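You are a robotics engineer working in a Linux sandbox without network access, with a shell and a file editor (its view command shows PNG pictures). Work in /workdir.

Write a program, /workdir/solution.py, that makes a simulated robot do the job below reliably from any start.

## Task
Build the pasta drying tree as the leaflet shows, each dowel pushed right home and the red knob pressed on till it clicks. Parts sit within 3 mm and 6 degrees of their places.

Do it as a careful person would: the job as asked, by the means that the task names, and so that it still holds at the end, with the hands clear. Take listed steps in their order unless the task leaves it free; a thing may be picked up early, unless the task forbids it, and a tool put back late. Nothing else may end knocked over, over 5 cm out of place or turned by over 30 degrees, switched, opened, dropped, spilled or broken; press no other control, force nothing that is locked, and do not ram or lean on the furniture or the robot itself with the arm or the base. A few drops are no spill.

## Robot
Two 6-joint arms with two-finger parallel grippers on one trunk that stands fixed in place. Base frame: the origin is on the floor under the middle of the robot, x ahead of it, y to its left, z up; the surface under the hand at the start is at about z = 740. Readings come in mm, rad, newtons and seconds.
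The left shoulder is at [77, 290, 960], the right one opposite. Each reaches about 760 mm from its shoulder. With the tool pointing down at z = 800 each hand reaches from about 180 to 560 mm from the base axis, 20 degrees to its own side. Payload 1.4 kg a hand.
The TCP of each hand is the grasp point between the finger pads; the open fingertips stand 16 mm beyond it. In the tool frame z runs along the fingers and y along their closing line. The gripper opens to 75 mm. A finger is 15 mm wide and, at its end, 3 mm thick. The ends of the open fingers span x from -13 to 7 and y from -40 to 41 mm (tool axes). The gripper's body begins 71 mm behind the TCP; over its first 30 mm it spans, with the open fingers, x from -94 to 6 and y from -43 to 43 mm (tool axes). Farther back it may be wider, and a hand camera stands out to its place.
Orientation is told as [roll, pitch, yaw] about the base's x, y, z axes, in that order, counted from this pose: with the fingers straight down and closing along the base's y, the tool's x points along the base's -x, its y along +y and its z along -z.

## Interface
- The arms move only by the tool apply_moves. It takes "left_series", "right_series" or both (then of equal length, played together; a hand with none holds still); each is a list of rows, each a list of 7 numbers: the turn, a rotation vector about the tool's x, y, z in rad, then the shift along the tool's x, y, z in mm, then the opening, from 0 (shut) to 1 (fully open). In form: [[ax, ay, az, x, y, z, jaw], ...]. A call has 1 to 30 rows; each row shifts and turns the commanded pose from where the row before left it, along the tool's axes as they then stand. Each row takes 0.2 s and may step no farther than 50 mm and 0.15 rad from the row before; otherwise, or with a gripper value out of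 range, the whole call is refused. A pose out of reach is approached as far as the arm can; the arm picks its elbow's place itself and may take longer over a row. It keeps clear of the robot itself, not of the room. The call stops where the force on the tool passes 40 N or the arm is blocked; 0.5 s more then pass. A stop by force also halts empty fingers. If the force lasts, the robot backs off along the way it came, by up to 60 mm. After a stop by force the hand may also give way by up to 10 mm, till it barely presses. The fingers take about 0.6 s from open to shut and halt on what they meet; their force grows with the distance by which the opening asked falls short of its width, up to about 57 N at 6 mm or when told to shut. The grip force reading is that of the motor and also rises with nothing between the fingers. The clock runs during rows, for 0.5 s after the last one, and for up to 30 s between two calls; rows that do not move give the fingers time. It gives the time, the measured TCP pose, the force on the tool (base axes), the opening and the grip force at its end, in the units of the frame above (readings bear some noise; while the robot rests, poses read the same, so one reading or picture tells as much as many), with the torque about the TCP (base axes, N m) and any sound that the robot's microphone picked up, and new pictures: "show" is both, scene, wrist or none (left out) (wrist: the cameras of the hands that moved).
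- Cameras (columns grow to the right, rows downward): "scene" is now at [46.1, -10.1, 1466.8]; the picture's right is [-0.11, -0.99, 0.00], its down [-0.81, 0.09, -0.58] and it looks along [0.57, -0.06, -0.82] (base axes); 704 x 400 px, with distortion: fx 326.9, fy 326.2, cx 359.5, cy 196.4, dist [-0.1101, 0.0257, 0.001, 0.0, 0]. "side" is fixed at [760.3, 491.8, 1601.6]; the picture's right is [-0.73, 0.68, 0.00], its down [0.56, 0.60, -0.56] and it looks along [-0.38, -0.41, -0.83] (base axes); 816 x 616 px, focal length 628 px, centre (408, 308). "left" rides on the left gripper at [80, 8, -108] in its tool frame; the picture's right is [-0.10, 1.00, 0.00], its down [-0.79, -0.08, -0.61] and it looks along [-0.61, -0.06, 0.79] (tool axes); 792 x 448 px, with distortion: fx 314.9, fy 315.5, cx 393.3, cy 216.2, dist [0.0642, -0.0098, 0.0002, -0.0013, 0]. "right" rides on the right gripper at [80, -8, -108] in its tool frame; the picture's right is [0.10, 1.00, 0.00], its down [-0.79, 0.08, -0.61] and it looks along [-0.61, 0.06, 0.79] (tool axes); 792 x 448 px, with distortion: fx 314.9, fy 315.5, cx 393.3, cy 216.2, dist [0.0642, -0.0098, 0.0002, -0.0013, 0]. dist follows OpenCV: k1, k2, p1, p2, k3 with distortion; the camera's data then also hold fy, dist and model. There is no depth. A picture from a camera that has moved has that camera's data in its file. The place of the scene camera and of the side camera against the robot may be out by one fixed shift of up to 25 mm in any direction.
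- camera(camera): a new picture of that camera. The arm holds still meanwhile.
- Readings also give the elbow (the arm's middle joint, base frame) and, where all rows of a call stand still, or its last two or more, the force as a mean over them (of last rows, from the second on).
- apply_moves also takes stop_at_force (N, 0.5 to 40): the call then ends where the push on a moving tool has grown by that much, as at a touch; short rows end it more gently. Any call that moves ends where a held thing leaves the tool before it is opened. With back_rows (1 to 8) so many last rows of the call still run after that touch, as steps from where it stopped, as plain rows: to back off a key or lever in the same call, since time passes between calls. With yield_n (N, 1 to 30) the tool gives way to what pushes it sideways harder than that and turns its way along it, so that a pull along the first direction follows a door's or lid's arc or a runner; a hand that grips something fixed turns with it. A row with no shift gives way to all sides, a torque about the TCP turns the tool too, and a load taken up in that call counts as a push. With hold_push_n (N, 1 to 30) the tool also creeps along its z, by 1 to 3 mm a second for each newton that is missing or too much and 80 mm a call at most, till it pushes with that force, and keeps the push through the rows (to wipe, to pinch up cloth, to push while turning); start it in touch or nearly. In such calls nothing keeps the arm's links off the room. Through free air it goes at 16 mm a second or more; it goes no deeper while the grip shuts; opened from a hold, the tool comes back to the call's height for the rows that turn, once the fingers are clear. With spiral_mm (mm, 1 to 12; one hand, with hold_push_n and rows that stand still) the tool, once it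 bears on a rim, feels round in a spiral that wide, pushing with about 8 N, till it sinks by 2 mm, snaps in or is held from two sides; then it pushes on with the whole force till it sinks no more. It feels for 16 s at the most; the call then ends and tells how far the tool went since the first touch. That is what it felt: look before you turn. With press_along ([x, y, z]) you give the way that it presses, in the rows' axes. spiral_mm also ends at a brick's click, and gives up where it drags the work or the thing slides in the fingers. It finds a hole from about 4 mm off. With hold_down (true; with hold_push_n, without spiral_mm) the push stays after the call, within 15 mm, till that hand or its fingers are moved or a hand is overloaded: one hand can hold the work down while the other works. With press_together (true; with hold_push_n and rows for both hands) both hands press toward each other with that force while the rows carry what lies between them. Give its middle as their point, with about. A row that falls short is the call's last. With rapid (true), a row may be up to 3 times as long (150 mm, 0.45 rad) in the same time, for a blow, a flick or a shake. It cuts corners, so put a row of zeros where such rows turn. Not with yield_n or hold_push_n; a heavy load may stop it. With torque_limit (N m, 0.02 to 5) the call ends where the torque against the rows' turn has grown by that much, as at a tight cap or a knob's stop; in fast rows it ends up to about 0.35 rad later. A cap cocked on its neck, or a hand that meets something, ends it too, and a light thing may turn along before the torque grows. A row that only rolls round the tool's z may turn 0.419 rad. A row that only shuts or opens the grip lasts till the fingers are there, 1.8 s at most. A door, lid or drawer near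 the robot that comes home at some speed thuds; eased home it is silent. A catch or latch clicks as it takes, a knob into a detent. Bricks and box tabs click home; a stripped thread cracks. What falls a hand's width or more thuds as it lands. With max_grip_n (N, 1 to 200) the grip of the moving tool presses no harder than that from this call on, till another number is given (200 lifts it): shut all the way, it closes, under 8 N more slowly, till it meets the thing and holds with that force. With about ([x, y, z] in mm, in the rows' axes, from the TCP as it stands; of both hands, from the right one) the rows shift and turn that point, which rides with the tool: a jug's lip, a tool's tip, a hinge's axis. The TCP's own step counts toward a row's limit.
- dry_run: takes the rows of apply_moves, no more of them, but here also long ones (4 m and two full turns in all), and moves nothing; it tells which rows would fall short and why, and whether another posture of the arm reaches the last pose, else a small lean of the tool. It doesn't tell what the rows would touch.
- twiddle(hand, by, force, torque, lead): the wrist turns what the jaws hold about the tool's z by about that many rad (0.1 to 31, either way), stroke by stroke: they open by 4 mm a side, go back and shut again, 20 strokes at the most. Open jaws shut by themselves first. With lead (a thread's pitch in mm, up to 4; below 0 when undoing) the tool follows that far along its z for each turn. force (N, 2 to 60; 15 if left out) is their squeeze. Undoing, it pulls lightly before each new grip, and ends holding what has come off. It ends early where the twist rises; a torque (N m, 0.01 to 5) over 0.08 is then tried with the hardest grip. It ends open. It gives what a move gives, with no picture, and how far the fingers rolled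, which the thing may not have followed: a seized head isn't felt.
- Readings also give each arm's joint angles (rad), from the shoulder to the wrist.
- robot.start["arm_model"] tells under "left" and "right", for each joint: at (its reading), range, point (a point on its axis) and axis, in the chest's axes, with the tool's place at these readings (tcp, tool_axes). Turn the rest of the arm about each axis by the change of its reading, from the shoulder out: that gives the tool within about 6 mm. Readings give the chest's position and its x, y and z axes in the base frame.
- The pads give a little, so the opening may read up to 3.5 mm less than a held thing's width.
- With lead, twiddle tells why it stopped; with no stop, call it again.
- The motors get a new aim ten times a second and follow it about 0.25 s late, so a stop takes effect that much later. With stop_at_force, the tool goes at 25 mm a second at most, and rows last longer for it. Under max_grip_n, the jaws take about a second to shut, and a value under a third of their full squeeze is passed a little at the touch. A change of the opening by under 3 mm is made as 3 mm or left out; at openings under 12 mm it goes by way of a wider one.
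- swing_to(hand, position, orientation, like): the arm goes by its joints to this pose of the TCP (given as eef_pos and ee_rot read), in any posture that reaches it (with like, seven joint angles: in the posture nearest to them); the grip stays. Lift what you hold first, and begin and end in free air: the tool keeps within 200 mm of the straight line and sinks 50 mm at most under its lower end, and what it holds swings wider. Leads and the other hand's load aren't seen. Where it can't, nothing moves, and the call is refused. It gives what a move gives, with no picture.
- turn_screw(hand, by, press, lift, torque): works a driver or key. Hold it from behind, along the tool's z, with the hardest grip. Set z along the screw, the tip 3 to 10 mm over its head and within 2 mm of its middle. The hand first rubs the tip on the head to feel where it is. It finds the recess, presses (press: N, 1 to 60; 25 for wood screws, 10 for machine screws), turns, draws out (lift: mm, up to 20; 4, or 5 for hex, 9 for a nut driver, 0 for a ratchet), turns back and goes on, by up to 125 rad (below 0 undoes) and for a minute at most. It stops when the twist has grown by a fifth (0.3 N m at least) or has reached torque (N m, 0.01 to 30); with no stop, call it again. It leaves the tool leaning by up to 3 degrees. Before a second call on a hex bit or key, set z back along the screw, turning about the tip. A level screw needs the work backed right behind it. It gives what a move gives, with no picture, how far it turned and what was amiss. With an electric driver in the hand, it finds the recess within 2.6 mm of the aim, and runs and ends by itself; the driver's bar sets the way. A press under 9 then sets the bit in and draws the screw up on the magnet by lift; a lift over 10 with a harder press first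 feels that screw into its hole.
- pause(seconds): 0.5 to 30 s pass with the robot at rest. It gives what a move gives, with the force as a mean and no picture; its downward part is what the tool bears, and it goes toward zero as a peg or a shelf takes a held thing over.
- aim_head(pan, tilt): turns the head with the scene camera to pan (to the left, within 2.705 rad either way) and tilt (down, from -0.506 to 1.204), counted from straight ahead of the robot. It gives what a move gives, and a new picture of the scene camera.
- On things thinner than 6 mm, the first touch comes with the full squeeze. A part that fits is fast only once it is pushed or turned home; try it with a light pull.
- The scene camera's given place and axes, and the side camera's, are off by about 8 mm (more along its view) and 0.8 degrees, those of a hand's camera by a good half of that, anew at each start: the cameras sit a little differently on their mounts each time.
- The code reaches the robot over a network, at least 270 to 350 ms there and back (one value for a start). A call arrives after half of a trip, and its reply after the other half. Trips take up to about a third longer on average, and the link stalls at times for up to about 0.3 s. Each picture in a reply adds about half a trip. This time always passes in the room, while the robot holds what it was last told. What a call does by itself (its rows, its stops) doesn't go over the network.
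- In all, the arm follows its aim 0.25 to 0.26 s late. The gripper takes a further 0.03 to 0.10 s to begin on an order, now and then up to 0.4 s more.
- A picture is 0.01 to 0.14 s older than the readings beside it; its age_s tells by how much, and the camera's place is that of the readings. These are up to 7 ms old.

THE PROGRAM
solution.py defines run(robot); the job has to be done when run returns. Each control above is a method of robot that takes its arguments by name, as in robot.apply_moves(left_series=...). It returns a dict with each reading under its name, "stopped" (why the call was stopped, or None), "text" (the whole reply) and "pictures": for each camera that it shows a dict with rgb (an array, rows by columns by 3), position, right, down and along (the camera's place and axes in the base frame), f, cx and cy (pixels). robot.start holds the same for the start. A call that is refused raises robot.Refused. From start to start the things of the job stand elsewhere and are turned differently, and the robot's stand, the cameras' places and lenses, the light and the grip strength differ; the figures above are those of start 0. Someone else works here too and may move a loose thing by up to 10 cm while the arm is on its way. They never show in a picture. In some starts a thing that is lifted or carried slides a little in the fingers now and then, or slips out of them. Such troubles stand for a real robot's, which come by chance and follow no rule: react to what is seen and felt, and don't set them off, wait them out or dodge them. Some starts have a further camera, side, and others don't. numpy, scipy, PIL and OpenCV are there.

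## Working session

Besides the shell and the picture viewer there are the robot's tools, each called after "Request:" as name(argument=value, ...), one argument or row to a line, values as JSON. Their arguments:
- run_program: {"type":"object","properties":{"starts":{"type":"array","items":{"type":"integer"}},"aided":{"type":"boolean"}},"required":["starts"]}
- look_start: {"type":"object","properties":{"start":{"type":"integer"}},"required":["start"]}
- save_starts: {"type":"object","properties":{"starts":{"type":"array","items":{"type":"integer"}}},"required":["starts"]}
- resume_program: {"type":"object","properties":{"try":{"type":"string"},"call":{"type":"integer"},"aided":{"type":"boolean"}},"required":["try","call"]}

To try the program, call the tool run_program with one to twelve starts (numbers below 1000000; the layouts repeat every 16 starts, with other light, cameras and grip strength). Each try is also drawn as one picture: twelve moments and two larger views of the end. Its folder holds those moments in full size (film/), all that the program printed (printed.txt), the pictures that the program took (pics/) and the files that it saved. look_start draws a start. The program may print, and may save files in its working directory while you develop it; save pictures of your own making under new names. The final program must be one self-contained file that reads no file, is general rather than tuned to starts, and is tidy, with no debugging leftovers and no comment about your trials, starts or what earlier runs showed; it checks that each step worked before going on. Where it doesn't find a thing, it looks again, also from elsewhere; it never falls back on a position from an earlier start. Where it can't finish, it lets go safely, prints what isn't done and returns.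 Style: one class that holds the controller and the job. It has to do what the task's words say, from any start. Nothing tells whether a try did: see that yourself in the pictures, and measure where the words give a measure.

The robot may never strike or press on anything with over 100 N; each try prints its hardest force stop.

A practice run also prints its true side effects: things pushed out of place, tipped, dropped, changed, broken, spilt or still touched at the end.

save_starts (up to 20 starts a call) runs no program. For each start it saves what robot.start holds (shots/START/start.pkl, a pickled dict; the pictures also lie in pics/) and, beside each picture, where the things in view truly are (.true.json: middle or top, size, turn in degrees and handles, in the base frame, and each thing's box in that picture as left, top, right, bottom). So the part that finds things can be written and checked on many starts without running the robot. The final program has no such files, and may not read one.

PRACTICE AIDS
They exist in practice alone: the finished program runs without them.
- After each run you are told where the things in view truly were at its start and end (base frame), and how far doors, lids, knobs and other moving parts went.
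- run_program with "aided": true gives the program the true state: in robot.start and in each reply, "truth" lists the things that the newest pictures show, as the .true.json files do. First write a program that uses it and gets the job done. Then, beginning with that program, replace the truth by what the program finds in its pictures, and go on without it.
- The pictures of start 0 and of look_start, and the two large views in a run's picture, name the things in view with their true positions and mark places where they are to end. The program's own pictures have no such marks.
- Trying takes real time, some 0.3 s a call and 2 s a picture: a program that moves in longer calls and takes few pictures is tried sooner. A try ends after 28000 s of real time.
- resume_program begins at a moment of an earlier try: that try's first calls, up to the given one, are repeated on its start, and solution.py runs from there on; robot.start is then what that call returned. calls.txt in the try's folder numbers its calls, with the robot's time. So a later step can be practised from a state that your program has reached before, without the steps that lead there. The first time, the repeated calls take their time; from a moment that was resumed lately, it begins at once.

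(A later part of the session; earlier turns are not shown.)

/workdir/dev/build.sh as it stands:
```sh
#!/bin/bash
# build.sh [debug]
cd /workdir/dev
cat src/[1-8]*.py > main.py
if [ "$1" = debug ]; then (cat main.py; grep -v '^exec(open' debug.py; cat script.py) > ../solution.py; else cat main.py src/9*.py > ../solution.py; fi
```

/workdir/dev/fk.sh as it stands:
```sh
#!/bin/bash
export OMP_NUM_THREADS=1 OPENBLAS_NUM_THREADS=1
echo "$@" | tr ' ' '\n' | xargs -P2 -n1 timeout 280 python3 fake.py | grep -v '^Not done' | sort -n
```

```bash
cd /workdir/dev; cat src/70_steps* src/75_carry*
```

```text
    # ------------------------------------------------------------------------------------------ getting ready

    def get_ready(self):
        """Parks the hands, measures where their cameras sit, and finds the table."""
        for hand in HANDS:
            views = [view_of(hand, self.robot.start['pictures'][hand])]
            self.travel(hand, joints_at(hand, shift(z=20) @ glide(self.pose(f'{hand} hand'), PARK[hand], [0.5])[0]))
            views.append(self.photo(hand))
            self.park(hand)
            self.find_mount(hand, views + [self.photo(hand)])
        self.find_table(self.overview(0.0))
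        self.survey()

    def overview(self, pan):
        view = view_of('scene', self.robot.aim_head(pan=pan, tilt=1.0)['pictures']['scene'])
        self.values['neck'] = view.given
        return view

    def survey(self):
        """Looks over the table till every part is found: from the head, then from the hands. What is nowhere else is on its seat."""
        for hand in HANDS:
            self.park(hand)
        for pan in (0.0, -0.35, 0.35):
            view = self.overview(pan)
            self.doubt(self.see([view]), self.loose())
            self.pick_out(view)
            if not self.missing():
                break
        if pan:
            self.overview(0.0)
        for hand, point in LOOKOUTS:
            if self.missing() and hand not in self.taken and self.watch(hand, np.array(point), 380, 0.3, KINDS):
                view = self.photo(hand)
                self.see([view])
                self.pick_out(view)
                self.park(hand)
        self.lost -= set(filter(self.on_seat, self.lost))

    def glance(self):
        """Looks whether a loose part has been moved meanwhile, and if so, where to."""
        self.doubt(self.see([self.photo('scene')]), self.loose())
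        if self.missing():
            self.survey()

    def free_hands(self):
        return [hand for hand in HANDS if hand not in self.taken]

    def inspect(self, name):
        """Takes a close look at a thing with a hand's camera."""
        middle = carry(self.pose(name), KINDS[name].middle)
        for hand in sorted(self.free_hands(), key=lambda hand: length(middle - SHOULDER[hand])):
            if length(self.pose(f'{OTHER[hand]} hand')[:3, 3] - middle) < 350:
                self.park(OTHER[hand])
            if self.watch(hand, middle + 0.5 * (middle[2] - TABLE) * Z, 240, 0.45, self.riders(name)):
                view = self.photo(hand)
                self.jog(name, 4, 2)
                seen = self.see([view])
                if name in POSTS and seen.get(name, 0) > FOUND:
                    self.find_turn(name, view)
                    seen = self.see([view], [name])
                if name in seen and not self.unseen([name], seen):
                    self.unchecked.discard(name)
                    return
        self.lost.add(name)
        self.refuted.append((name, self.pose(name)))
        raise RuntimeError(f'the {KINDS[name].label} is not where it was')

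    def make_sure(self, name):
        """Sees to it that the place of a thing is known from close by."""
        if name not in self.things():
            self.survey()
        if name not in self.things():
            raise RuntimeError(f'the {KINDS[name].label} is nowhere to be seen')
        if name in self.unchecked:
            self.inspect(name)

    def unseen(self, names, seen):
        """Those of the named things that did not show. The parts of the tree vouch for one another."""
        tree = {name: seen[name] > FOUND for name in ('foot', *self.placed) if name in seen}
        return [name for name in names if seen.get(name, 1) <= FOUND and not (name in tree and np.mean([*tree.values()]) >= 0.5)]

    def follow(self, names, *cameras):
        """Looks, allowing for the named things' having slid a little. Gives those of them that are not to be found."""
        views = [self.photo(camera) for camera in cameras]
        carried = [name for name in names if self.parents[name] not in (None, *KINDS) and self.riders(name) == [name]]
        seen = self.see(views, [part for part in self.parts() if part not in carried])
        for name in [name for name in names if seen.get(name, 1) <= FOUND]:
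            root = [node for node in self.lineage(name) if node in KINDS][-1]
            if self.on_seat(name):
                self.loosen(name, spread((0.3, 0.3, 8), 2))
            if self.parents[root] is None:
                self.jog(root, 10, 6)
            else:
                self.loosen(root, spread(6, 7))
            before, again = self.pose(root), self.see(views, self.riders(root))
            jump = length((self.pose(root) - before)[:3, 3])
            seen.update({part: support - max(0.2, jump / 60) for part, support in again.items()})
        seen.update({name: self.refit(name, views) for name in carried})
        return self.unseen(names, seen)

    def confirm(self, names, *cameras):
        """Looks, and gives up the step unless the named things are where they were thought to be."""
        missing = self.follow(names, *cameras)
        self.lost.update(name for name in missing if self.parents[name] is None or self.on_seat(name))
        if missing:
            raise RuntimeError(f'the {KINDS[missing[0]].label} is not where it was')

    # ------------------------------------------------------------------------------------------ planning

    def ease(self, hand, holds, opening, layout, away, touch=()):
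        """The cost of each of these poses for a hand that comes along its fingers, and can go by the vector away."""
        joints = self.posture(hand, np.array([holds, holds @ shift(z=-STAND_OFF), frame(away) @ holds]))
        costs, reached = np.full(holds.shape[:-2], np.inf), leeway(joints).min(0) > 0.02
        if reached.any():
            room = self.room(hand, joints[:2, reached], opening, layout, touch=touch).min(0)
            costs[reached] = np.where(room > 1, strain(joints[:, reached]).mean(0) + np.clip(10 - room, 0, None) / 10, np.inf)
        for bad in self.bad_holds:
            costs += 2 * (np.abs((holds - bad) * (60, 60, 60, 1)).max((-1, -2)) < 8)
        return costs

    def plan(self, name, goals, costs=0.0, away=LIFT * Z, hands=HANDS, grips=None, pose=None):
        """The best hand and grip for taking a thing to one of the goals, or None. costs are added by goal and grip."""
        grips, twins, plans = grips or GRIPS[name], KINDS[name].twins, []
        pose = self.pose(name) if pose is None else pose
        for hand in [hand for hand in self.free_hands() if hand in hands]:
            taking = self.ease(hand, (pose @ twins)[:, None] @ grips.poses, grips.opening, {**self.layout(), name: pose}, LIFT * Z, [name])
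            usable = np.isfinite(taking).any(0)
            if usable.any() and len(goals):
                putting = np.full((len(goals), len(usable)), np.inf)
                putting[:, usable] = self.ease(hand, goals[:, None] @ grips.poses[usable], grips.opening, self.layout(name), away)
                putting += costs
                totals = grips.costs + taking.min(0) + putting.min(0)
                best = np.argmin(totals)
                plans.append(Box(hand=hand, grip=grips.poses[best], width=grips.widths[best], weak=grips.weak[best], opening=grips.opening,
                                 cost=totals[best], twin=twins[np.argmin(taking[:, best])], goal=np.argmin(putting[:, best])))
        return min((plan for plan in plans if np.isfinite(plan.cost)), key=lambda plan: plan.cost, default=None)

    def clearance(self, balls, layout):
        """How far sets of balls keep from the things of a layout and from the table's edge."""
        gaps = [gap_to_box(balls, pose @ centre, half) for name, pose in layout.items() for centre, half in KINDS[name].boxes]
        return np.min(gaps + [(self.inside_table(balls) - balls[..., 3]).min(-1) + 20, gap_to_box(balls, *ROBOT_PLATE)], 0)

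    def free_places(self, name, stance):
        """Poses in which a thing can rest off the building site: first those that are handy and far from the table's edge."""
        x, y, turns = mesh(np.arange(230, 560, 30), np.arange(-500, 301, 30), np.arange(0, 360, 30) * DEGREE)
        poses = shift(x, y, TABLE) @ spin(Z, turns) @ shift(*-carry(stance, KINDS[name].middle)[:2]) @ stance
        balls = place_balls(poses, KINDS[name].balls)
        room = self.clearance(balls, self.layout(name))
        free = (room > 30) & ((length(balls[..., :2] - self.site) - balls[..., 3]).min(-1) > KEEP_OFF.get(name, SITE_RADIUS) + 10)
        shoulder = SHOULDER[PUSHER if name in DOWELS else HOLDER]
        costs = (np.abs(length(np.c_[x, y] - shoulder[:2]) - 330) / 60 + np.clip(80 - room, 0, None) / 20
                 + np.clip(170 - self.inside_table(np.c_[x, y]), 0, None) / 35 + length(np.c_[x, y] - self.pose(name)[:2, 3]) / 300)
        return poses[[k for k in np.argsort(costs, kind='stable') if free[k]]]

    # ------------------------------------------------------------------------------------------ carrying

    def take_hold(self, name, plan):
        """Closes a hand on a thing, looking at it on the way in."""
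        hand = plan.hand
        self.park(OTHER[hand])
        self.relabel(name, plan.twin)
        self.jaw[hand] = plan.opening
        self.travel(hand, self.posture(hand, self.pose(name) @ plan.grip @ shift(z=-STAND_OFF)))
        self.confirm([name], hand)
        self.slide(hand, self.pose(name) @ plan.grip @ shift(z=-22))
        self.confirm([name], hand)
        self.bad_holds.append(self.pose(name) @ plan.grip)
        self.nudge(hand, self.pose(name) @ plan.grip, 1.2)
        if length(self.miss(f'{hand} hand', name, plan.grip)[:3]) > 6:
            raise RuntimeError(f'the hand does not get to the {KINDS[name].label}')
        self.taken[hand] = Box(name=name, plan=plan, origin=self.pose(name), join=None)
        self.set_jaws(hand, 0.0)
        if not self.holds(hand):
            raise RuntimeError(f'the fingers missed the {KINDS[name].label}')
        self.bad_holds.pop()

    def holds(self, hand):
        width = self.taken[hand].plan.width
        return width - 5 < self.gap[hand] < width + 3

    def check_load(self, hand, *cameras):
        """Makes sure that a thing is still in the fingers, and measures how it lies in them."""
        name = self.taken[hand].name
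        if not self.holds(hand):
            raise RuntimeError(f'the {KINDS[name].label} has slipped out')
        self.loosen(name, spread(1.5, 1.5))
        self.confirm([name], *cameras)

    def can_put(self, hand, poses):
        """At which of these poses the hand can leave the thing that it holds, as that now lies in the fingers."""
        held = self.taken[hand]
        joints = self.posture(hand, self.holding(hand, poses))
        return self.room(hand, joints, held.plan.opening, self.layout(held.name)) > 0

    def check_grip(self, hand, pose):
        """Gives up the step if a thing has slid so far in the fingers that it cannot be put at this pose."""
        held = self.taken[hand]
        slid = twist_of(self.values[held.name] @ held.plan.grip)
        if length(slid * (1, 1, 1, 50, 50, 50)) > 6 and not self.can_put(hand, pose):
            raise RuntimeError(f'the {KINDS[held.name].label} has slid too far in the fingers')

    def pick_up(self, name, plan):
        self.take_hold(name, plan)
        self.hang(name, f'{plan.hand} hand')
        self.nudge(plan.hand, shift(z=LIFT) @ self.pose(f'{plan.hand} hand'), 5.0)
        self.check_load(plan.hand, plan.hand)

    def let_go(self, hand):
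        """Opens the fingers and draws them back."""
        self.set_jaws(hand, self.taken.pop(hand).plan.opening)
        back = self.pose(f'{hand} hand') @ shift(z=-STAND_OFF)
        if leeway(self.posture(hand, back)) > -0.04:
            self.slide(hand, back, 20)
        self.trim[hand] = np.zeros(6)

    def holding(self, hand, pose):
        """The pose of a hand at which the thing that it holds has this pose."""
        return pose @ inverse(self.values[self.taken[hand].name])

    def ground(self, name, pose):
        """Tells the filter that a thing now rests on the table, as it would at this pose."""
        self.uproot(name, None)
        self.loosen(name, spread(2, 2))
        self.rest(name, pose, 0.05)

    def set_down(self, hand, pose):
        """Puts a held thing down. One that has slid too far for that is righted by its touching down."""
        held = self.taken[hand]
        self.travel(hand, self.posture(hand, shift(z=LIFT) @ pose @ held.plan.grip))
        self.loosen(held.name, spread(1.5, 1.5))
        self.follow([held.name], hand)
        goal = self.holding(hand, pose) if self.can_put(hand, pose) else pose @ held.plan.grip
        self.nudge(hand, shift(z=6) @ goal, 1.5)
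        self.slide(hand, shift(z=-3) @ goal, 5)
        self.follow([held.name], hand)
        self.ground(held.name, pose)
        self.let_go(hand)
        self.confirm([held.name], hand)

    def is_handy(self, name, pose):
        """Whether a part that lay at this pose could be taken from there to where it belongs."""
        goals = shift(*self.site, TABLE + HEIGHTS[name]) @ SPINS if name in HEIGHTS else pose[None]
        hands = [PUSHER] if name in DOWELS else [HOLDER] if name == 'knob' else HANDS
        return self.plan(name, goals, hands=hands, pose=pose) is not None

    def ways_aside(self, name, stance):
        """Yields plans for moving a thing to a free place, each with that place; those to a handy place come first."""
        others = []
        for goals in np.array_split(self.free_places(name, stance)[:480], 40):
            plan = self.plan(name, goals)
            if plan:
                others.append((plan, goals[plan.goal]))
                goals = goals[[self.is_handy(name, goal) for goal in goals]]
                plan = self.plan(name, goals)
            if plan:
                yield plan, goals[plan.goal]
        yield from others

    def put_aside(self, name):
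        """Moves a thing to a free place. A fallen post is stood up, or else turned so that it can be."""
        self.make_sure(name)
        now, stances = self.pose(name), [shift(z=5) @ LAID if name in DOWELS else frame()]
        if name in POSTS and not stands(now):
            stances.append(TOPPLED[0] @ spin(Z, wrapped(heading(now[2, :2]), np.pi / 4) - heading(now[2, :2])))
        for stance in stances:
            for plan, place in self.ways_aside(name, stance):
                self.pick_up(name, plan)
                return self.set_down(plan.hand, place)
        self.tow(name)

    def hooks(self, hand, name, end):
        """The best way for a fingertip to get behind one end of a bar and draw it towards the site: its cost and poses."""
        pose, (centre, half) = self.pose(name), KINDS[name].boxes[0]
        outward = end * pose[:3, np.argmax(half)]
        far = np.cross(Z, outward) * np.sign(np.cross(Z, outward) @ (pose[:3, 3] - (*BEST_SITE, TABLE)))
        corner = carry(pose, centre[:3, 3]) + half.max() * outward + np.median(half) * far
        insets, sides, yaws, pitches, rolls = mesh((-4, 0, 6, 15), (-1, 1), *(np.arange(*span) * DEGREE for span in (
            (-42, 43, 7), (-40, 81, 5), (-75, 76, 15))))
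        holds = (frame(corner + 16 * far - np.outer(insets, outward)) @ hand_down(pitches, heading(corner - SHOULDER[hand]) + yaws)
                 @ spin(Z, rolls) @ shift(-2, sides * (FULL_GAP / 2 + 1), -13))
        moves = np.array([14 * outward + LIFT * Z, 14 * outward, 0 * Z, -30 * far - 22 * outward, -130 * far - 50 * outward])
        reached = np.flatnonzero(leeway(self.posture(hand, frame(moves[:2, None]) @ holds)).min(0) > 0.03)
        reached = reached[self.room(hand, self.posture(hand, holds[reached]), FULL_GAP, {name: pose}) > 0]
        ways = frame(moves[:, None]) @ holds[reached]
        joints = self.posture(hand, ways)
        room = self.room(hand, joints, FULL_GAP, self.layout(name)).min(0)
        costs = np.where(room > 4, strain(joints).mean(0) + np.clip(10 - room, 0, None) / 4 - insets[reached] / 5, np.inf)
        return (costs.min(), hand, inverse(pose) @ ways[:, np.argmin(costs)]) if len(costs) else (np.inf, hand, None)

    def tow(self, name):
        """Draws a bar or a fallen post that no hand can grip towards the site, with a fingertip hooked behind one of its ends."""
        ways = [self.hooks(hand, name, end) for hand in self.free_hands() for end in (-1, 1)
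                if name in BARS or name in POSTS and not stands(self.pose(name))]
        cost, hand, way = min(ways, key=lambda entry: entry[0], default=(np.inf, None, None))
        if not np.isfinite(cost):
            raise RuntimeError(f'no hand reaches the {KINDS[name].label}')
        self.park(OTHER[hand])
        self.jaw[hand] = FULL_GAP
        self.travel(hand, self.posture(hand, self.pose(name) @ way[0]))
        self.confirm([name], hand)
        self.nudge(hand, self.pose(name) @ way[1], 1.5)
        self.confirm([name], hand)
        way = self.pose(name) @ way
        self.lost.add(name)
        for pose in (*way[2:], shift(z=LIFT) @ way[-1]):
            self.slide(hand, pose, 8)

    def fetch(self, name, goals, **options):
        """Picks a thing up with a grip that suits one of the goals; if need be it is first laid down more handily."""
        for _ in range(5):
            self.make_sure(name)
            plan = self.plan(name, goals, **options)
            if plan:
                self.pick_up(name, plan)
                return plan
            self.put_aside(name)
        raise RuntimeError(f'there is no grip on the {KINDS[name].label}')
```

```bash
cd /workdir/dev; cat src/80_join* src/85_job* src/90_run*; cat script_drop.py
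```

```text
    # ------------------------------------------------------------------------------------------ joining

    def miss(self, name, base, place):
        """How a part lies off a place on its base, along and about the axes of that place."""
        return twist_of(inverse(self.pose(base) @ place) @ self.pose(name))

    def is_home(self, name, base):
        """The knob is home once it has clicked, and any other part once it is seen to be."""
        miss = self.miss(name, base, self.seats[name])
        deep = self.snapped and miss[2] < 5 if name == 'knob' else miss[2] < 2.2
        return deep and length(miss[:2]) < 2.5 and length(miss[3:5]) < 4 * DEGREE

    def line_up(self, hand, name, base, place, tolerance):
        """Steers a held part to a place on its base, by what both hands' cameras see.

        Every try has the same run-up, so that the joints' friction repeats itself and can be trimmed away.
        """
        ends = self.posture(hand, self.holding(hand, self.pose(base) @ place @ shift(z=(0, 10))))
        run_up = np.copysign(np.maximum(np.abs(ends[1] - ends[0]), 0.016), ends[1] - ends[0])
        for attempt in range(7):
            self.check_grip(hand, self.pose(base) @ self.seats[name])
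            goal = self.posture(hand, self.holding(hand, self.pose(base) @ place))
            start = goal + self.trim[hand] - JOINT_FRICTION * np.sign(run_up) + run_up
            self.send({hand: np.vstack([self.paced(hand, start[None], 15), start - np.outer((0, 0.5, 1), run_up)])})
            self.trim[hand] = self.trim[hand] + np.clip(goal - self.joints[hand], -0.03, 0.03) / (attempt + 1.2)
            self.loosen(name, spread(0.2, 0.1))
            self.confirm([name, base], *HANDS)
            if length(self.miss(name, base, place) * (1, 1, 0.15, 20, 20, 20)) < tolerance * (1 + attempt / 10):
                break

    def feel(self, name, base):
        """Looks at a part that is being pushed, when it and its base may have given way. Gives how far it is from home."""
        if self.parents['foot'] is None:
            self.jog('foot', 0.5, 0.3)
        self.rattle()
        for hand in self.taken:
            self.loosen(f'{hand} hand', spread(1.5, 0.7))
            self.loosen(self.taken[hand].name, spread(0.5, 0.5))
        self.confirm([name, base], *HANDS)
        return self.miss(name, base, self.seats[name])[2]

    def pusher(self, hand, name, join):
        """Gives a function that pushes a held part in, as from some height. A hand that holds the base pushes back."""
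        rest = self.pose(join.base)
        home, holds = rest @ self.seats[name], {each: self.holding(each, frame()) for each in self.taken}

        def push(force, height, bias=0.0):
            postures = {each: self.posture(each, rest @ hold) for each, hold in holds.items()}
            postures[hand] = self.posture(hand, home @ shift(z=height) @ holds[hand]) + bias
            self.lean(postures, home[:3, 3], {each: (-force if each == hand else force) * home[:3, 2] for each in holds})

        return push

    def enter(self, hand, name, join):
        """Gets the end of a held part into its joint, with a light push under which the chamfers guide it.

        If it stops on the rim all the same, it backs off and aims a little aside.
        """
        seat = self.seats[name]
        for aside in ((0, 0), (0, 0), (0.8, 0), (-0.8, 0), (0, 0.8), (0, -0.8)):
            self.line_up(hand, name, join.base, shift(z=join.high) @ seat @ shift(*aside, join.depth + 6), join.play)
            push, axis = self.pusher(hand, name, join), (self.pose(join.base) @ seat)[:3, 2]
            self.advance(hand, (join.depth - 4 - self.miss(name, join.base, seat)[2]) * axis)
            push(LIGHT_PUSH, join.depth - 4)
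            if self.feel(name, join.base) < join.depth - 3.5:
                return
            push(0.0, join.depth + 12)
        raise RuntimeError(f'the {KINDS[name].label} does not go in')

    def lodge(self, name, join, left):
        """Takes a part to sit in its joint, so far from home. The shallower it sits, the more it may droop."""
        droop = 1.5 + max(left, 0) / 6
        self.put(name, join.base, self.seats[name] @ shift(z=max(left - 1, 0)), spread((0.4, 0.4, 3), (droop, droop, 2)))

    def press(self, hand, name, join):
        """Pushes a part home with a growing force, keeping it in line."""
        seat, push, hold = self.seats[name], self.pusher(hand, name, join), self.holding(hand, frame())
        left, force, bias = self.miss(name, join.base, seat)[2], 0.4 * join.firm, np.zeros(6)
        try:
            while force <= STRONGEST_PUSH and not (self.snapped if name == 'knob' else left <= 1.0 + (force > join.firm + 5)):
                push(force, max(left - 14, -3), bias)
                before, left = left, self.feel(name, join.base)
                in_line = self.posture(hand, self.pose(join.base) @ seat @ shift(z=left) @ hold)
                bias += 0.6 * np.clip(in_line - self.joints[hand], -0.05, 0.05)
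                force += 0.0 if before - left > 5 else 3.0
        finally:
            self.lodge(name, join, left)
        push(min(STRONGEST_PUSH, max(join.firm, force + 3)), -2, bias)

    def regrip(self, name, join, costs, hands):
        """Takes hold again of a part that is on its seat but not home."""
        twins = inverse(self.seats[name]) @ join.seats
        alike = np.abs(twins[:, None] - KINDS[name].twins).max((2, 3)).min(1, keepdims=True) < 1e-6
        plan = self.plan(name, self.pose(name) @ twins, np.where(alike, costs, np.inf), np.zeros(3), hands)
        if plan is None:
            raise RuntimeError(f'there is no grip on the {KINDS[name].label}')
        plan.twin, self.seats[name] = twins[plan.goal], join.seats[plan.goal]
        self.take_hold(name, plan)
        self.hang(name, f'{plan.hand} hand')
        return plan.hand

    def bring(self, name, join, costs, hands):
        """Fetches a part and holds it before its joint."""
        seats, away = self.pose(join.base) @ join.seats, shift(z=join.depth + 35)
        plan = self.fetch(name, seats, costs=costs, away=away[2, 3] * seats[0, :3, 2], hands=hands)
        self.seats[name], self.snapped = join.seats[plan.goal], False
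        self.travel(plan.hand, self.posture(plan.hand, self.holding(plan.hand, self.pose(join.base) @ self.seats[name] @ away)))
        return plan.hand

    def mount(self, name, join, costs=0.0, hands=HANDS):
        """Puts a part on its base, pushes it home, and looks whether it is. A weak grip only serves to get it in."""
        base = join.base
        for _ in range(3):
            fresh = not self.on_seat(name)
            hand = (self.bring if fresh else self.regrip)(name, join, costs, hands)
            self.taken[hand].join, weak = join, fresh and self.taken[hand].plan.weak
            if OTHER[hand] not in self.taken:
                self.watch(OTHER[hand], carry(self.pose(base) @ self.seats[name], join.depth * Z), 190, 0.7, [name, base], join.depth + 45)
            self.check_load(hand, *HANDS)
            if self.miss(name, base, self.seats[name])[2] > join.depth:
                self.enter(hand, name, join)
            if weak:
                self.lodge(name, join, self.miss(name, base, self.seats[name])[2])
            else:
                self.press(hand, name, join)
            self.relax()
            self.let_go(hand)
            self.feel(name, base)
            if not weak and self.is_home(name, base):
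                self.placed[name] = join
                return
        raise RuntimeError(f'the {KINDS[name].label} is not home')

    # ------------------------------------------------------------------------------------------ the dowels

    def turn_tree(self, hole):
        """Turns the tree on its site, stroke by stroke, till a hole faces the pushing hand, and holds the post behind it."""
        for _ in range(10):
            now = self.pose('drilled')
            turn = wrapped(PUSH_HEADING - heading((now @ MOUTHS[hole])[:3, 2]))
            back = self.site - now[:2, 3]
            faces = abs(turn) < 9 * DEGREE and length(back) < 30
            stroke = 0.0 if faces or length(back) > 50 else np.clip(1.05 * turn, -52 * DEGREE, 52 * DEGREE)
            goal = shift(*unit(back) * min(length(back), 8 if length(back) < 25 else 45)) @ now @ spin(Z, stroke)
            if HOLDER not in self.taken:
                plan = self.plan('drilled', goal[None], away=np.zeros(3), hands=[HOLDER], grips=steadying_grips([hole] if faces else range(8)))
                if plan is None:
                    raise RuntimeError('there is no grip on the tree')
                self.take_hold('drilled', plan)
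                self.uproot('drilled', f'{HOLDER} hand')
                self.rattle()
                self.check_load(HOLDER, HOLDER)
                if faces:
                    return
            self.slide(HOLDER, self.holding(HOLDER, goal))
            self.relax()
            self.release_tree()
        raise RuntimeError('the tree does not turn')

    def release_tree(self):
        self.rattle()
        now = self.pose('foot')
        self.ground('foot', shift(*now[:2, 3], TABLE) @ spin(Z, heading(now[:3, 0])))
        self.let_go(HOLDER)
        self.confirm(['drilled'], HOLDER)

    def pushing_costs(self, seats, grips):
        """For each seat and grip: how far the pusher's joints give, and how much the two arms' aims would clash."""
        joints = self.posture(PUSHER, seats[:, None] @ grips.poses)
        costs, reached = np.full(joints.shape[:-1], np.inf), leeway(joints) > 0
        joints, point, force = joints[reached], seats[0, :3, 3], STRONGEST_PUSH * seats[0, :3, 2]
        leads = {PUSHER: self.lead(PUSHER, joints, point, -force), HOLDER: self.lead(HOLDER, self.joints[HOLDER], point, force)}
        gaps = [gap_to_balls(hand_balls(arm_at(PUSHER, joints + share * leads[PUSHER]).tool, grips.opening * (share == 0)),
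                             hand_balls(arm_at(HOLDER, self.joints[HOLDER] + share * leads[HOLDER]).tool, self.gap[HOLDER]))
                for share in np.linspace(0, 1, 9)]
        costs[reached] = (6 * np.abs(leads[PUSHER]).max(-1) + np.clip(-5 - np.min(gaps, 0), 0, None) / 6 + np.clip(25 - gaps[0], 0, None) / 6
                          + 10 * np.clip(-0.1 - leeway(joints + leads[PUSHER]), 0, None))
        return costs

    def choose_dowel(self, seats, costs):
        """The nearest of the loose dowels that the pushing hand can take."""
        spare = sorted((name for name in self.loose() if name in DOWELS),
                       key=lambda name: length(carry(self.pose(name), DOWEL.middle) - SHOULDER[PUSHER]))
        if not spare:
            raise RuntimeError('no dowel is to be seen')
        return next((name for name in spare if self.plan(name, seats, costs, np.zeros(3), [PUSHER])), spare[0])

    def add_dowel(self, hole):
        if HOLDER not in self.taken:
            self.make_sure('foot')
            self.clear_site()
        self.turn_tree(hole)
        join = DOWEL_JOINS[hole]
        seats = self.pose('drilled') @ join.seats
        costs = self.pushing_costs(seats, GRIPS[DOWELS[0]])
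        self.mount(next(filter(self.on_seat, DOWELS), None) or self.choose_dowel(seats, costs), join, costs, [PUSHER])

    # ------------------------------------------------------------------------------------------ the steps

    def choose_site(self):
        """Picks where the tree is to stand: handy for both arms, clear of the fixed things, with few parts in the way."""
        self.make_sure('foot')
        sites = np.column_stack(mesh(np.arange(360, 451, 10), np.arange(-140, 11, 10))).astype(float)
        middles = np.array([[[*site, TABLE, 0]] for site in sites])
        layout = self.layout()
        fixed = {name: pose for name, pose in layout.items() if name in ('rack', 'leaflet', *DOWELS)}
        costs = length((sites - BEST_SITE) / (30, 45)) ** 2 + np.clip(SITE_RADIUS - self.clearance(middles, fixed), 0, None) / 3
        for name, distance in KEEP_OFF.items():
            costs += 0.4 * (length(sites - layout[name][:2, 3]) < distance)
        self.site = sites[np.argmin(costs)]

    def clear_site(self, *but):
        """Moves the loose parts that are in the tree's way, or that would be out of reach once it stands."""
        for name in [name for name in self.loose() if name not in BARS + but]:
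            pose = self.pose(name)
            if name in DOWELS and pose[2, 3] > TABLE + RACK_HEIGHT - 5:
                continue
            distance = length(carry(pose, KINDS[name].balls[:, :3])[:, :2] - self.site).min()
            if distance < KEEP_OFF.get(name, SITE_RADIUS) or not self.is_handy(name, pose):
                self.put_aside(name)

    def lay_foot(self):
        """Clears the site and lays the foot bar on it."""
        for name in ('cross', *POSTS, 'knob'):
            if name not in self.things():
                self.make_sure(name)
        self.choose_site()
        self.clear_site()
        turns = np.arange(0, 360, 10) * DEGREE
        goals = shift(*self.site, TABLE) @ spin(Z, turns)
        if self.clearance(place_balls(goals, FOOT.balls), self.layout('foot')).max() < 20:
            self.put_aside('cross')
        room = self.clearance(place_balls(goals, FOOT.balls), self.layout('foot'))
        costs = np.where(room > 15, np.clip(50 - room, 0, None) / 25 + 0.5 * np.cos(turns - PUSH_HEADING) ** 2, np.inf)
        plan = self.fetch('foot', goals, costs=costs[:, None])
        self.set_down(plan.hand, goals[plan.goal])

    def add_part(self, name):
        if HOLDER in self.taken:
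            self.release_tree()
        self.glance()
        self.make_sure('foot')
        if name == 'cross' and name in self.loose() and length(self.pose('foot')[:2, 3] - self.site) > 25:
            self.lay_foot()
        self.clear_site(name)
        costs = 0.0
        if name == 'drilled':
            holes = self.pose('plain') @ JOINS[name].seats @ MOUTHS[0]
            costs = 0.3 * np.abs(wrapped(heading(holes[:, :3, 2]) - PUSH_HEADING))[:, None]
        self.mount(name, JOINS[name], costs)

    def steps(self):
        steps = [('finding the parts', self.get_ready), ('the foot bar', self.lay_foot)]
        steps += [(f'the {KINDS[name].label}', partial(self.add_part, name)) for name in ('cross', *POSTS)]
        steps += [(f'dowel {hole + 1}', partial(self.add_dowel, hole)) for hole in range(8)]
        return steps + [('the knob', partial(self.add_part, 'knob'))]

    def give_back(self, hand):
        """Lets go of a thing where that is safe: on the table, in its joint, or back where it was taken from."""
        name, join = self.taken[hand].name, self.taken[hand].join
        miss = self.miss(name, join.base, self.seats[name]) if join else np.full(6, np.inf)
        entered = join.depth - miss[2] if length(miss[:2]) < 6 else -np.inf
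        if not self.holds(hand):
            self.dropped.add(name)
        if self.parents[name] != f'{hand} hand':
            self.let_go(hand)
        elif self.riders(name) != [name]:
            self.release_tree()
        elif join and (entered > 11 or not self.holds(hand)):
            self.lodge(name, join, join.depth - (entered if self.holds(hand) else 7))
            self.let_go(hand)
            self.lost.update(self.follow([name], *HANDS))
        elif not self.holds(hand):
            self.hang(name, None)
            self.lost.add(name)
            self.let_go(hand)
        else:
            if entered > -30:
                self.taken[hand].join = None
                self.advance(hand, (entered + 35) * (self.pose(join.base) @ self.seats[name])[:3, 2])
            self.set_down(hand, self.taken[hand].origin)

    def recover(self):
        """Frees both hands after a failed step, and looks anew where everything is."""
        self.relax()
        for hand in (PUSHER, HOLDER):
            if hand in self.taken:
                self.give_back(hand)
            self.withdraw(hand)
        self.unchecked.update(self.loose())
        self.survey()
        for name in self.dropped.intersection(self.loose()):
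            self.inspect(name)

    def attempt(self, label, step):
        for tried in range(TRIES):
            try:
                if tried:
                    self.recover()
                step()
                return True
            except Exception as trouble:
                print(f'Trouble with {label}: {trouble}')
        return False

    def finish(self):
        """Leaves the hands empty and clear of the work."""
        if self.taken:
            self.recover()
        for hand in HANDS:
            self.park(hand)

    def run(self):
        steps = self.steps()
        for number, (label, step) in enumerate(steps):
            if not self.attempt(label, step):
                print('Not done: ' + ', '.join(label for label, _ in steps[number:]) + '.')
                break
        self.attempt('clearing the hands', self.finish)


def run(robot):
    Job(robot).run()
MAXFAIL = 12
RESUME = None
DROPS = ('plain', 'drilled', 'dowel')
LAST = 'dowel 2'


class Dropper(Debug):
    def travel(s, hand, goal):
        name = s.taken[hand].name.split()[0] if hand in s.taken else None
        done = s.__dict__.setdefault('drops', [])
        if name in DROPS and name not in done:
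            done.append(name)
            share = np.random.default_rng(int(abs(s.joints[hand][0]) * 1e6)).uniform(0.1, 0.8)
            corners = [s.joints[hand], *s.route(hand, goal)]
            way = s.paced(hand, s.aims(hand, np.linspace(corners[0], corners[1], 30)[1:]), 38)[:26]
            k, real = int(share * len(way)), s.robot.robot
            class Open:
                def apply_moves(_, **series):
                    for row in series[f'{hand}_series'][k:]:
                        row[6] = min(1, (s.gap[hand] + 10) / 75)
                    return real.apply_moves(**series)
            s.robot.robot = Open()
            try:
                s.send({hand: way[:k + 3]})
            finally:
                s.robot.robot = real
            s.set_jaws(hand, 0.0)
            s.note('DROP', name, s.pose(f'{hand} hand')[:3, 3].round(), s.gap[hand])
            raise RuntimeError('test drop')
        super().travel(hand, goal)

    def survey(s):
        super().survey()
        s.note('LYING', [(t['name'], t['centre'], t['yaw'], t['tilt']) for t in s.robot.truth or []
                         if t['name'] != 'dowel' and t['tilt'] > 5 or t['name'] == 'dowel' and abs(t['centre'][2] - 761) > 1.5],
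               [(n, carry(s.pose(n), KINDS[n].middle).round(), s.pose(n)[:3, 2].round(2)) for n in s.loose() if n in s.unchecked and (
                   n in POSTS and s.pose(n)[2, 2] < 0.5 or n in DOWELS and s.pose(n)[2, 3] < 757)], s.missing())


def run(robot):
    j = Dropper(robot, RESUME and RESUME[0])
    steps = j.steps(); labels = [l for l, _ in steps]
    steps = steps[:labels.index(LAST) + 1]
    if RESUME:
        label = RESUME[1].lstrip('!'); j.fails = 0
        steps = steps[labels.index(label):]
        if RESUME[1][0] == '!':
            steps = [('recover', lambda: Job.recover(j))] + steps
    j.steps = lambda: steps
    try:
        j.run()
    except SystemExit:
        pass
```

```bash
cd /workdir/dev; ./build.sh; time ./fk.sh 3 9; nproc; free -g | head -2; df -h /workdir | tail -1; ls /workdir
```

```text
3 [430. -60.] 20s knob:rp20c0.2 foot:rp22c1.0 cross:rp10c2.1 plain:rp8c0.4 drilled:rp32c0.3 Tp68 Tp68 d1:lp45@129c4.5 Tp68 d2:lp50@129c4.4 Tp68 d3:lp40@138c4.5 Tp68 d4:lp50@129c8.3 d4:lp50@139c3.1 Tp68 d5:lp40@128c9.1 d5:lp50@139c3.1 Tp68 d6:lp25@137c12.5 d6:lp50@139c3.1 Tp68 d7:lp15@136c13.1 d7:lp50@139c3.1 Tp68 d8:lp15@136c12.7 d8:lp50@139c3.1 knob:rp35c0.2
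9 [440. -60.] 20s drilled:rp40c0.5 plain:rp16c0.3 knob:rp20c0.2 foot:lp14c0.4 TOW cross cross:rp40c4.3 plain:rp8c0.4 drilled:rp32c0.6 Tp68 Tp68 d1:lp50@129c4.4 Tp68 d2:lp50@129c4.4 Tp68 d3:lp50@129c4.4 Tp68 d4:lp50@129c4.4 Tp68 d5:lp50@129c4.4 Tp68 d6:lp45@139c4.4 Tp68 d7:lp50@129c8.3 d7:lp50@139c3.2 Tp68 d8:lp50@129c8.9 d8:lp50@129c3.4 knob:rp35c0.2
2
               total        used        free      shared  buff/cache   available
Mem:               3           0           3           0           0           3
/dev/vda        252G  9.2G   72G  12% /
dev
pics
runs
shots
solution.py
start0
real	0m20.:00s
user	0m39.681s
sys	0m1.356s
```

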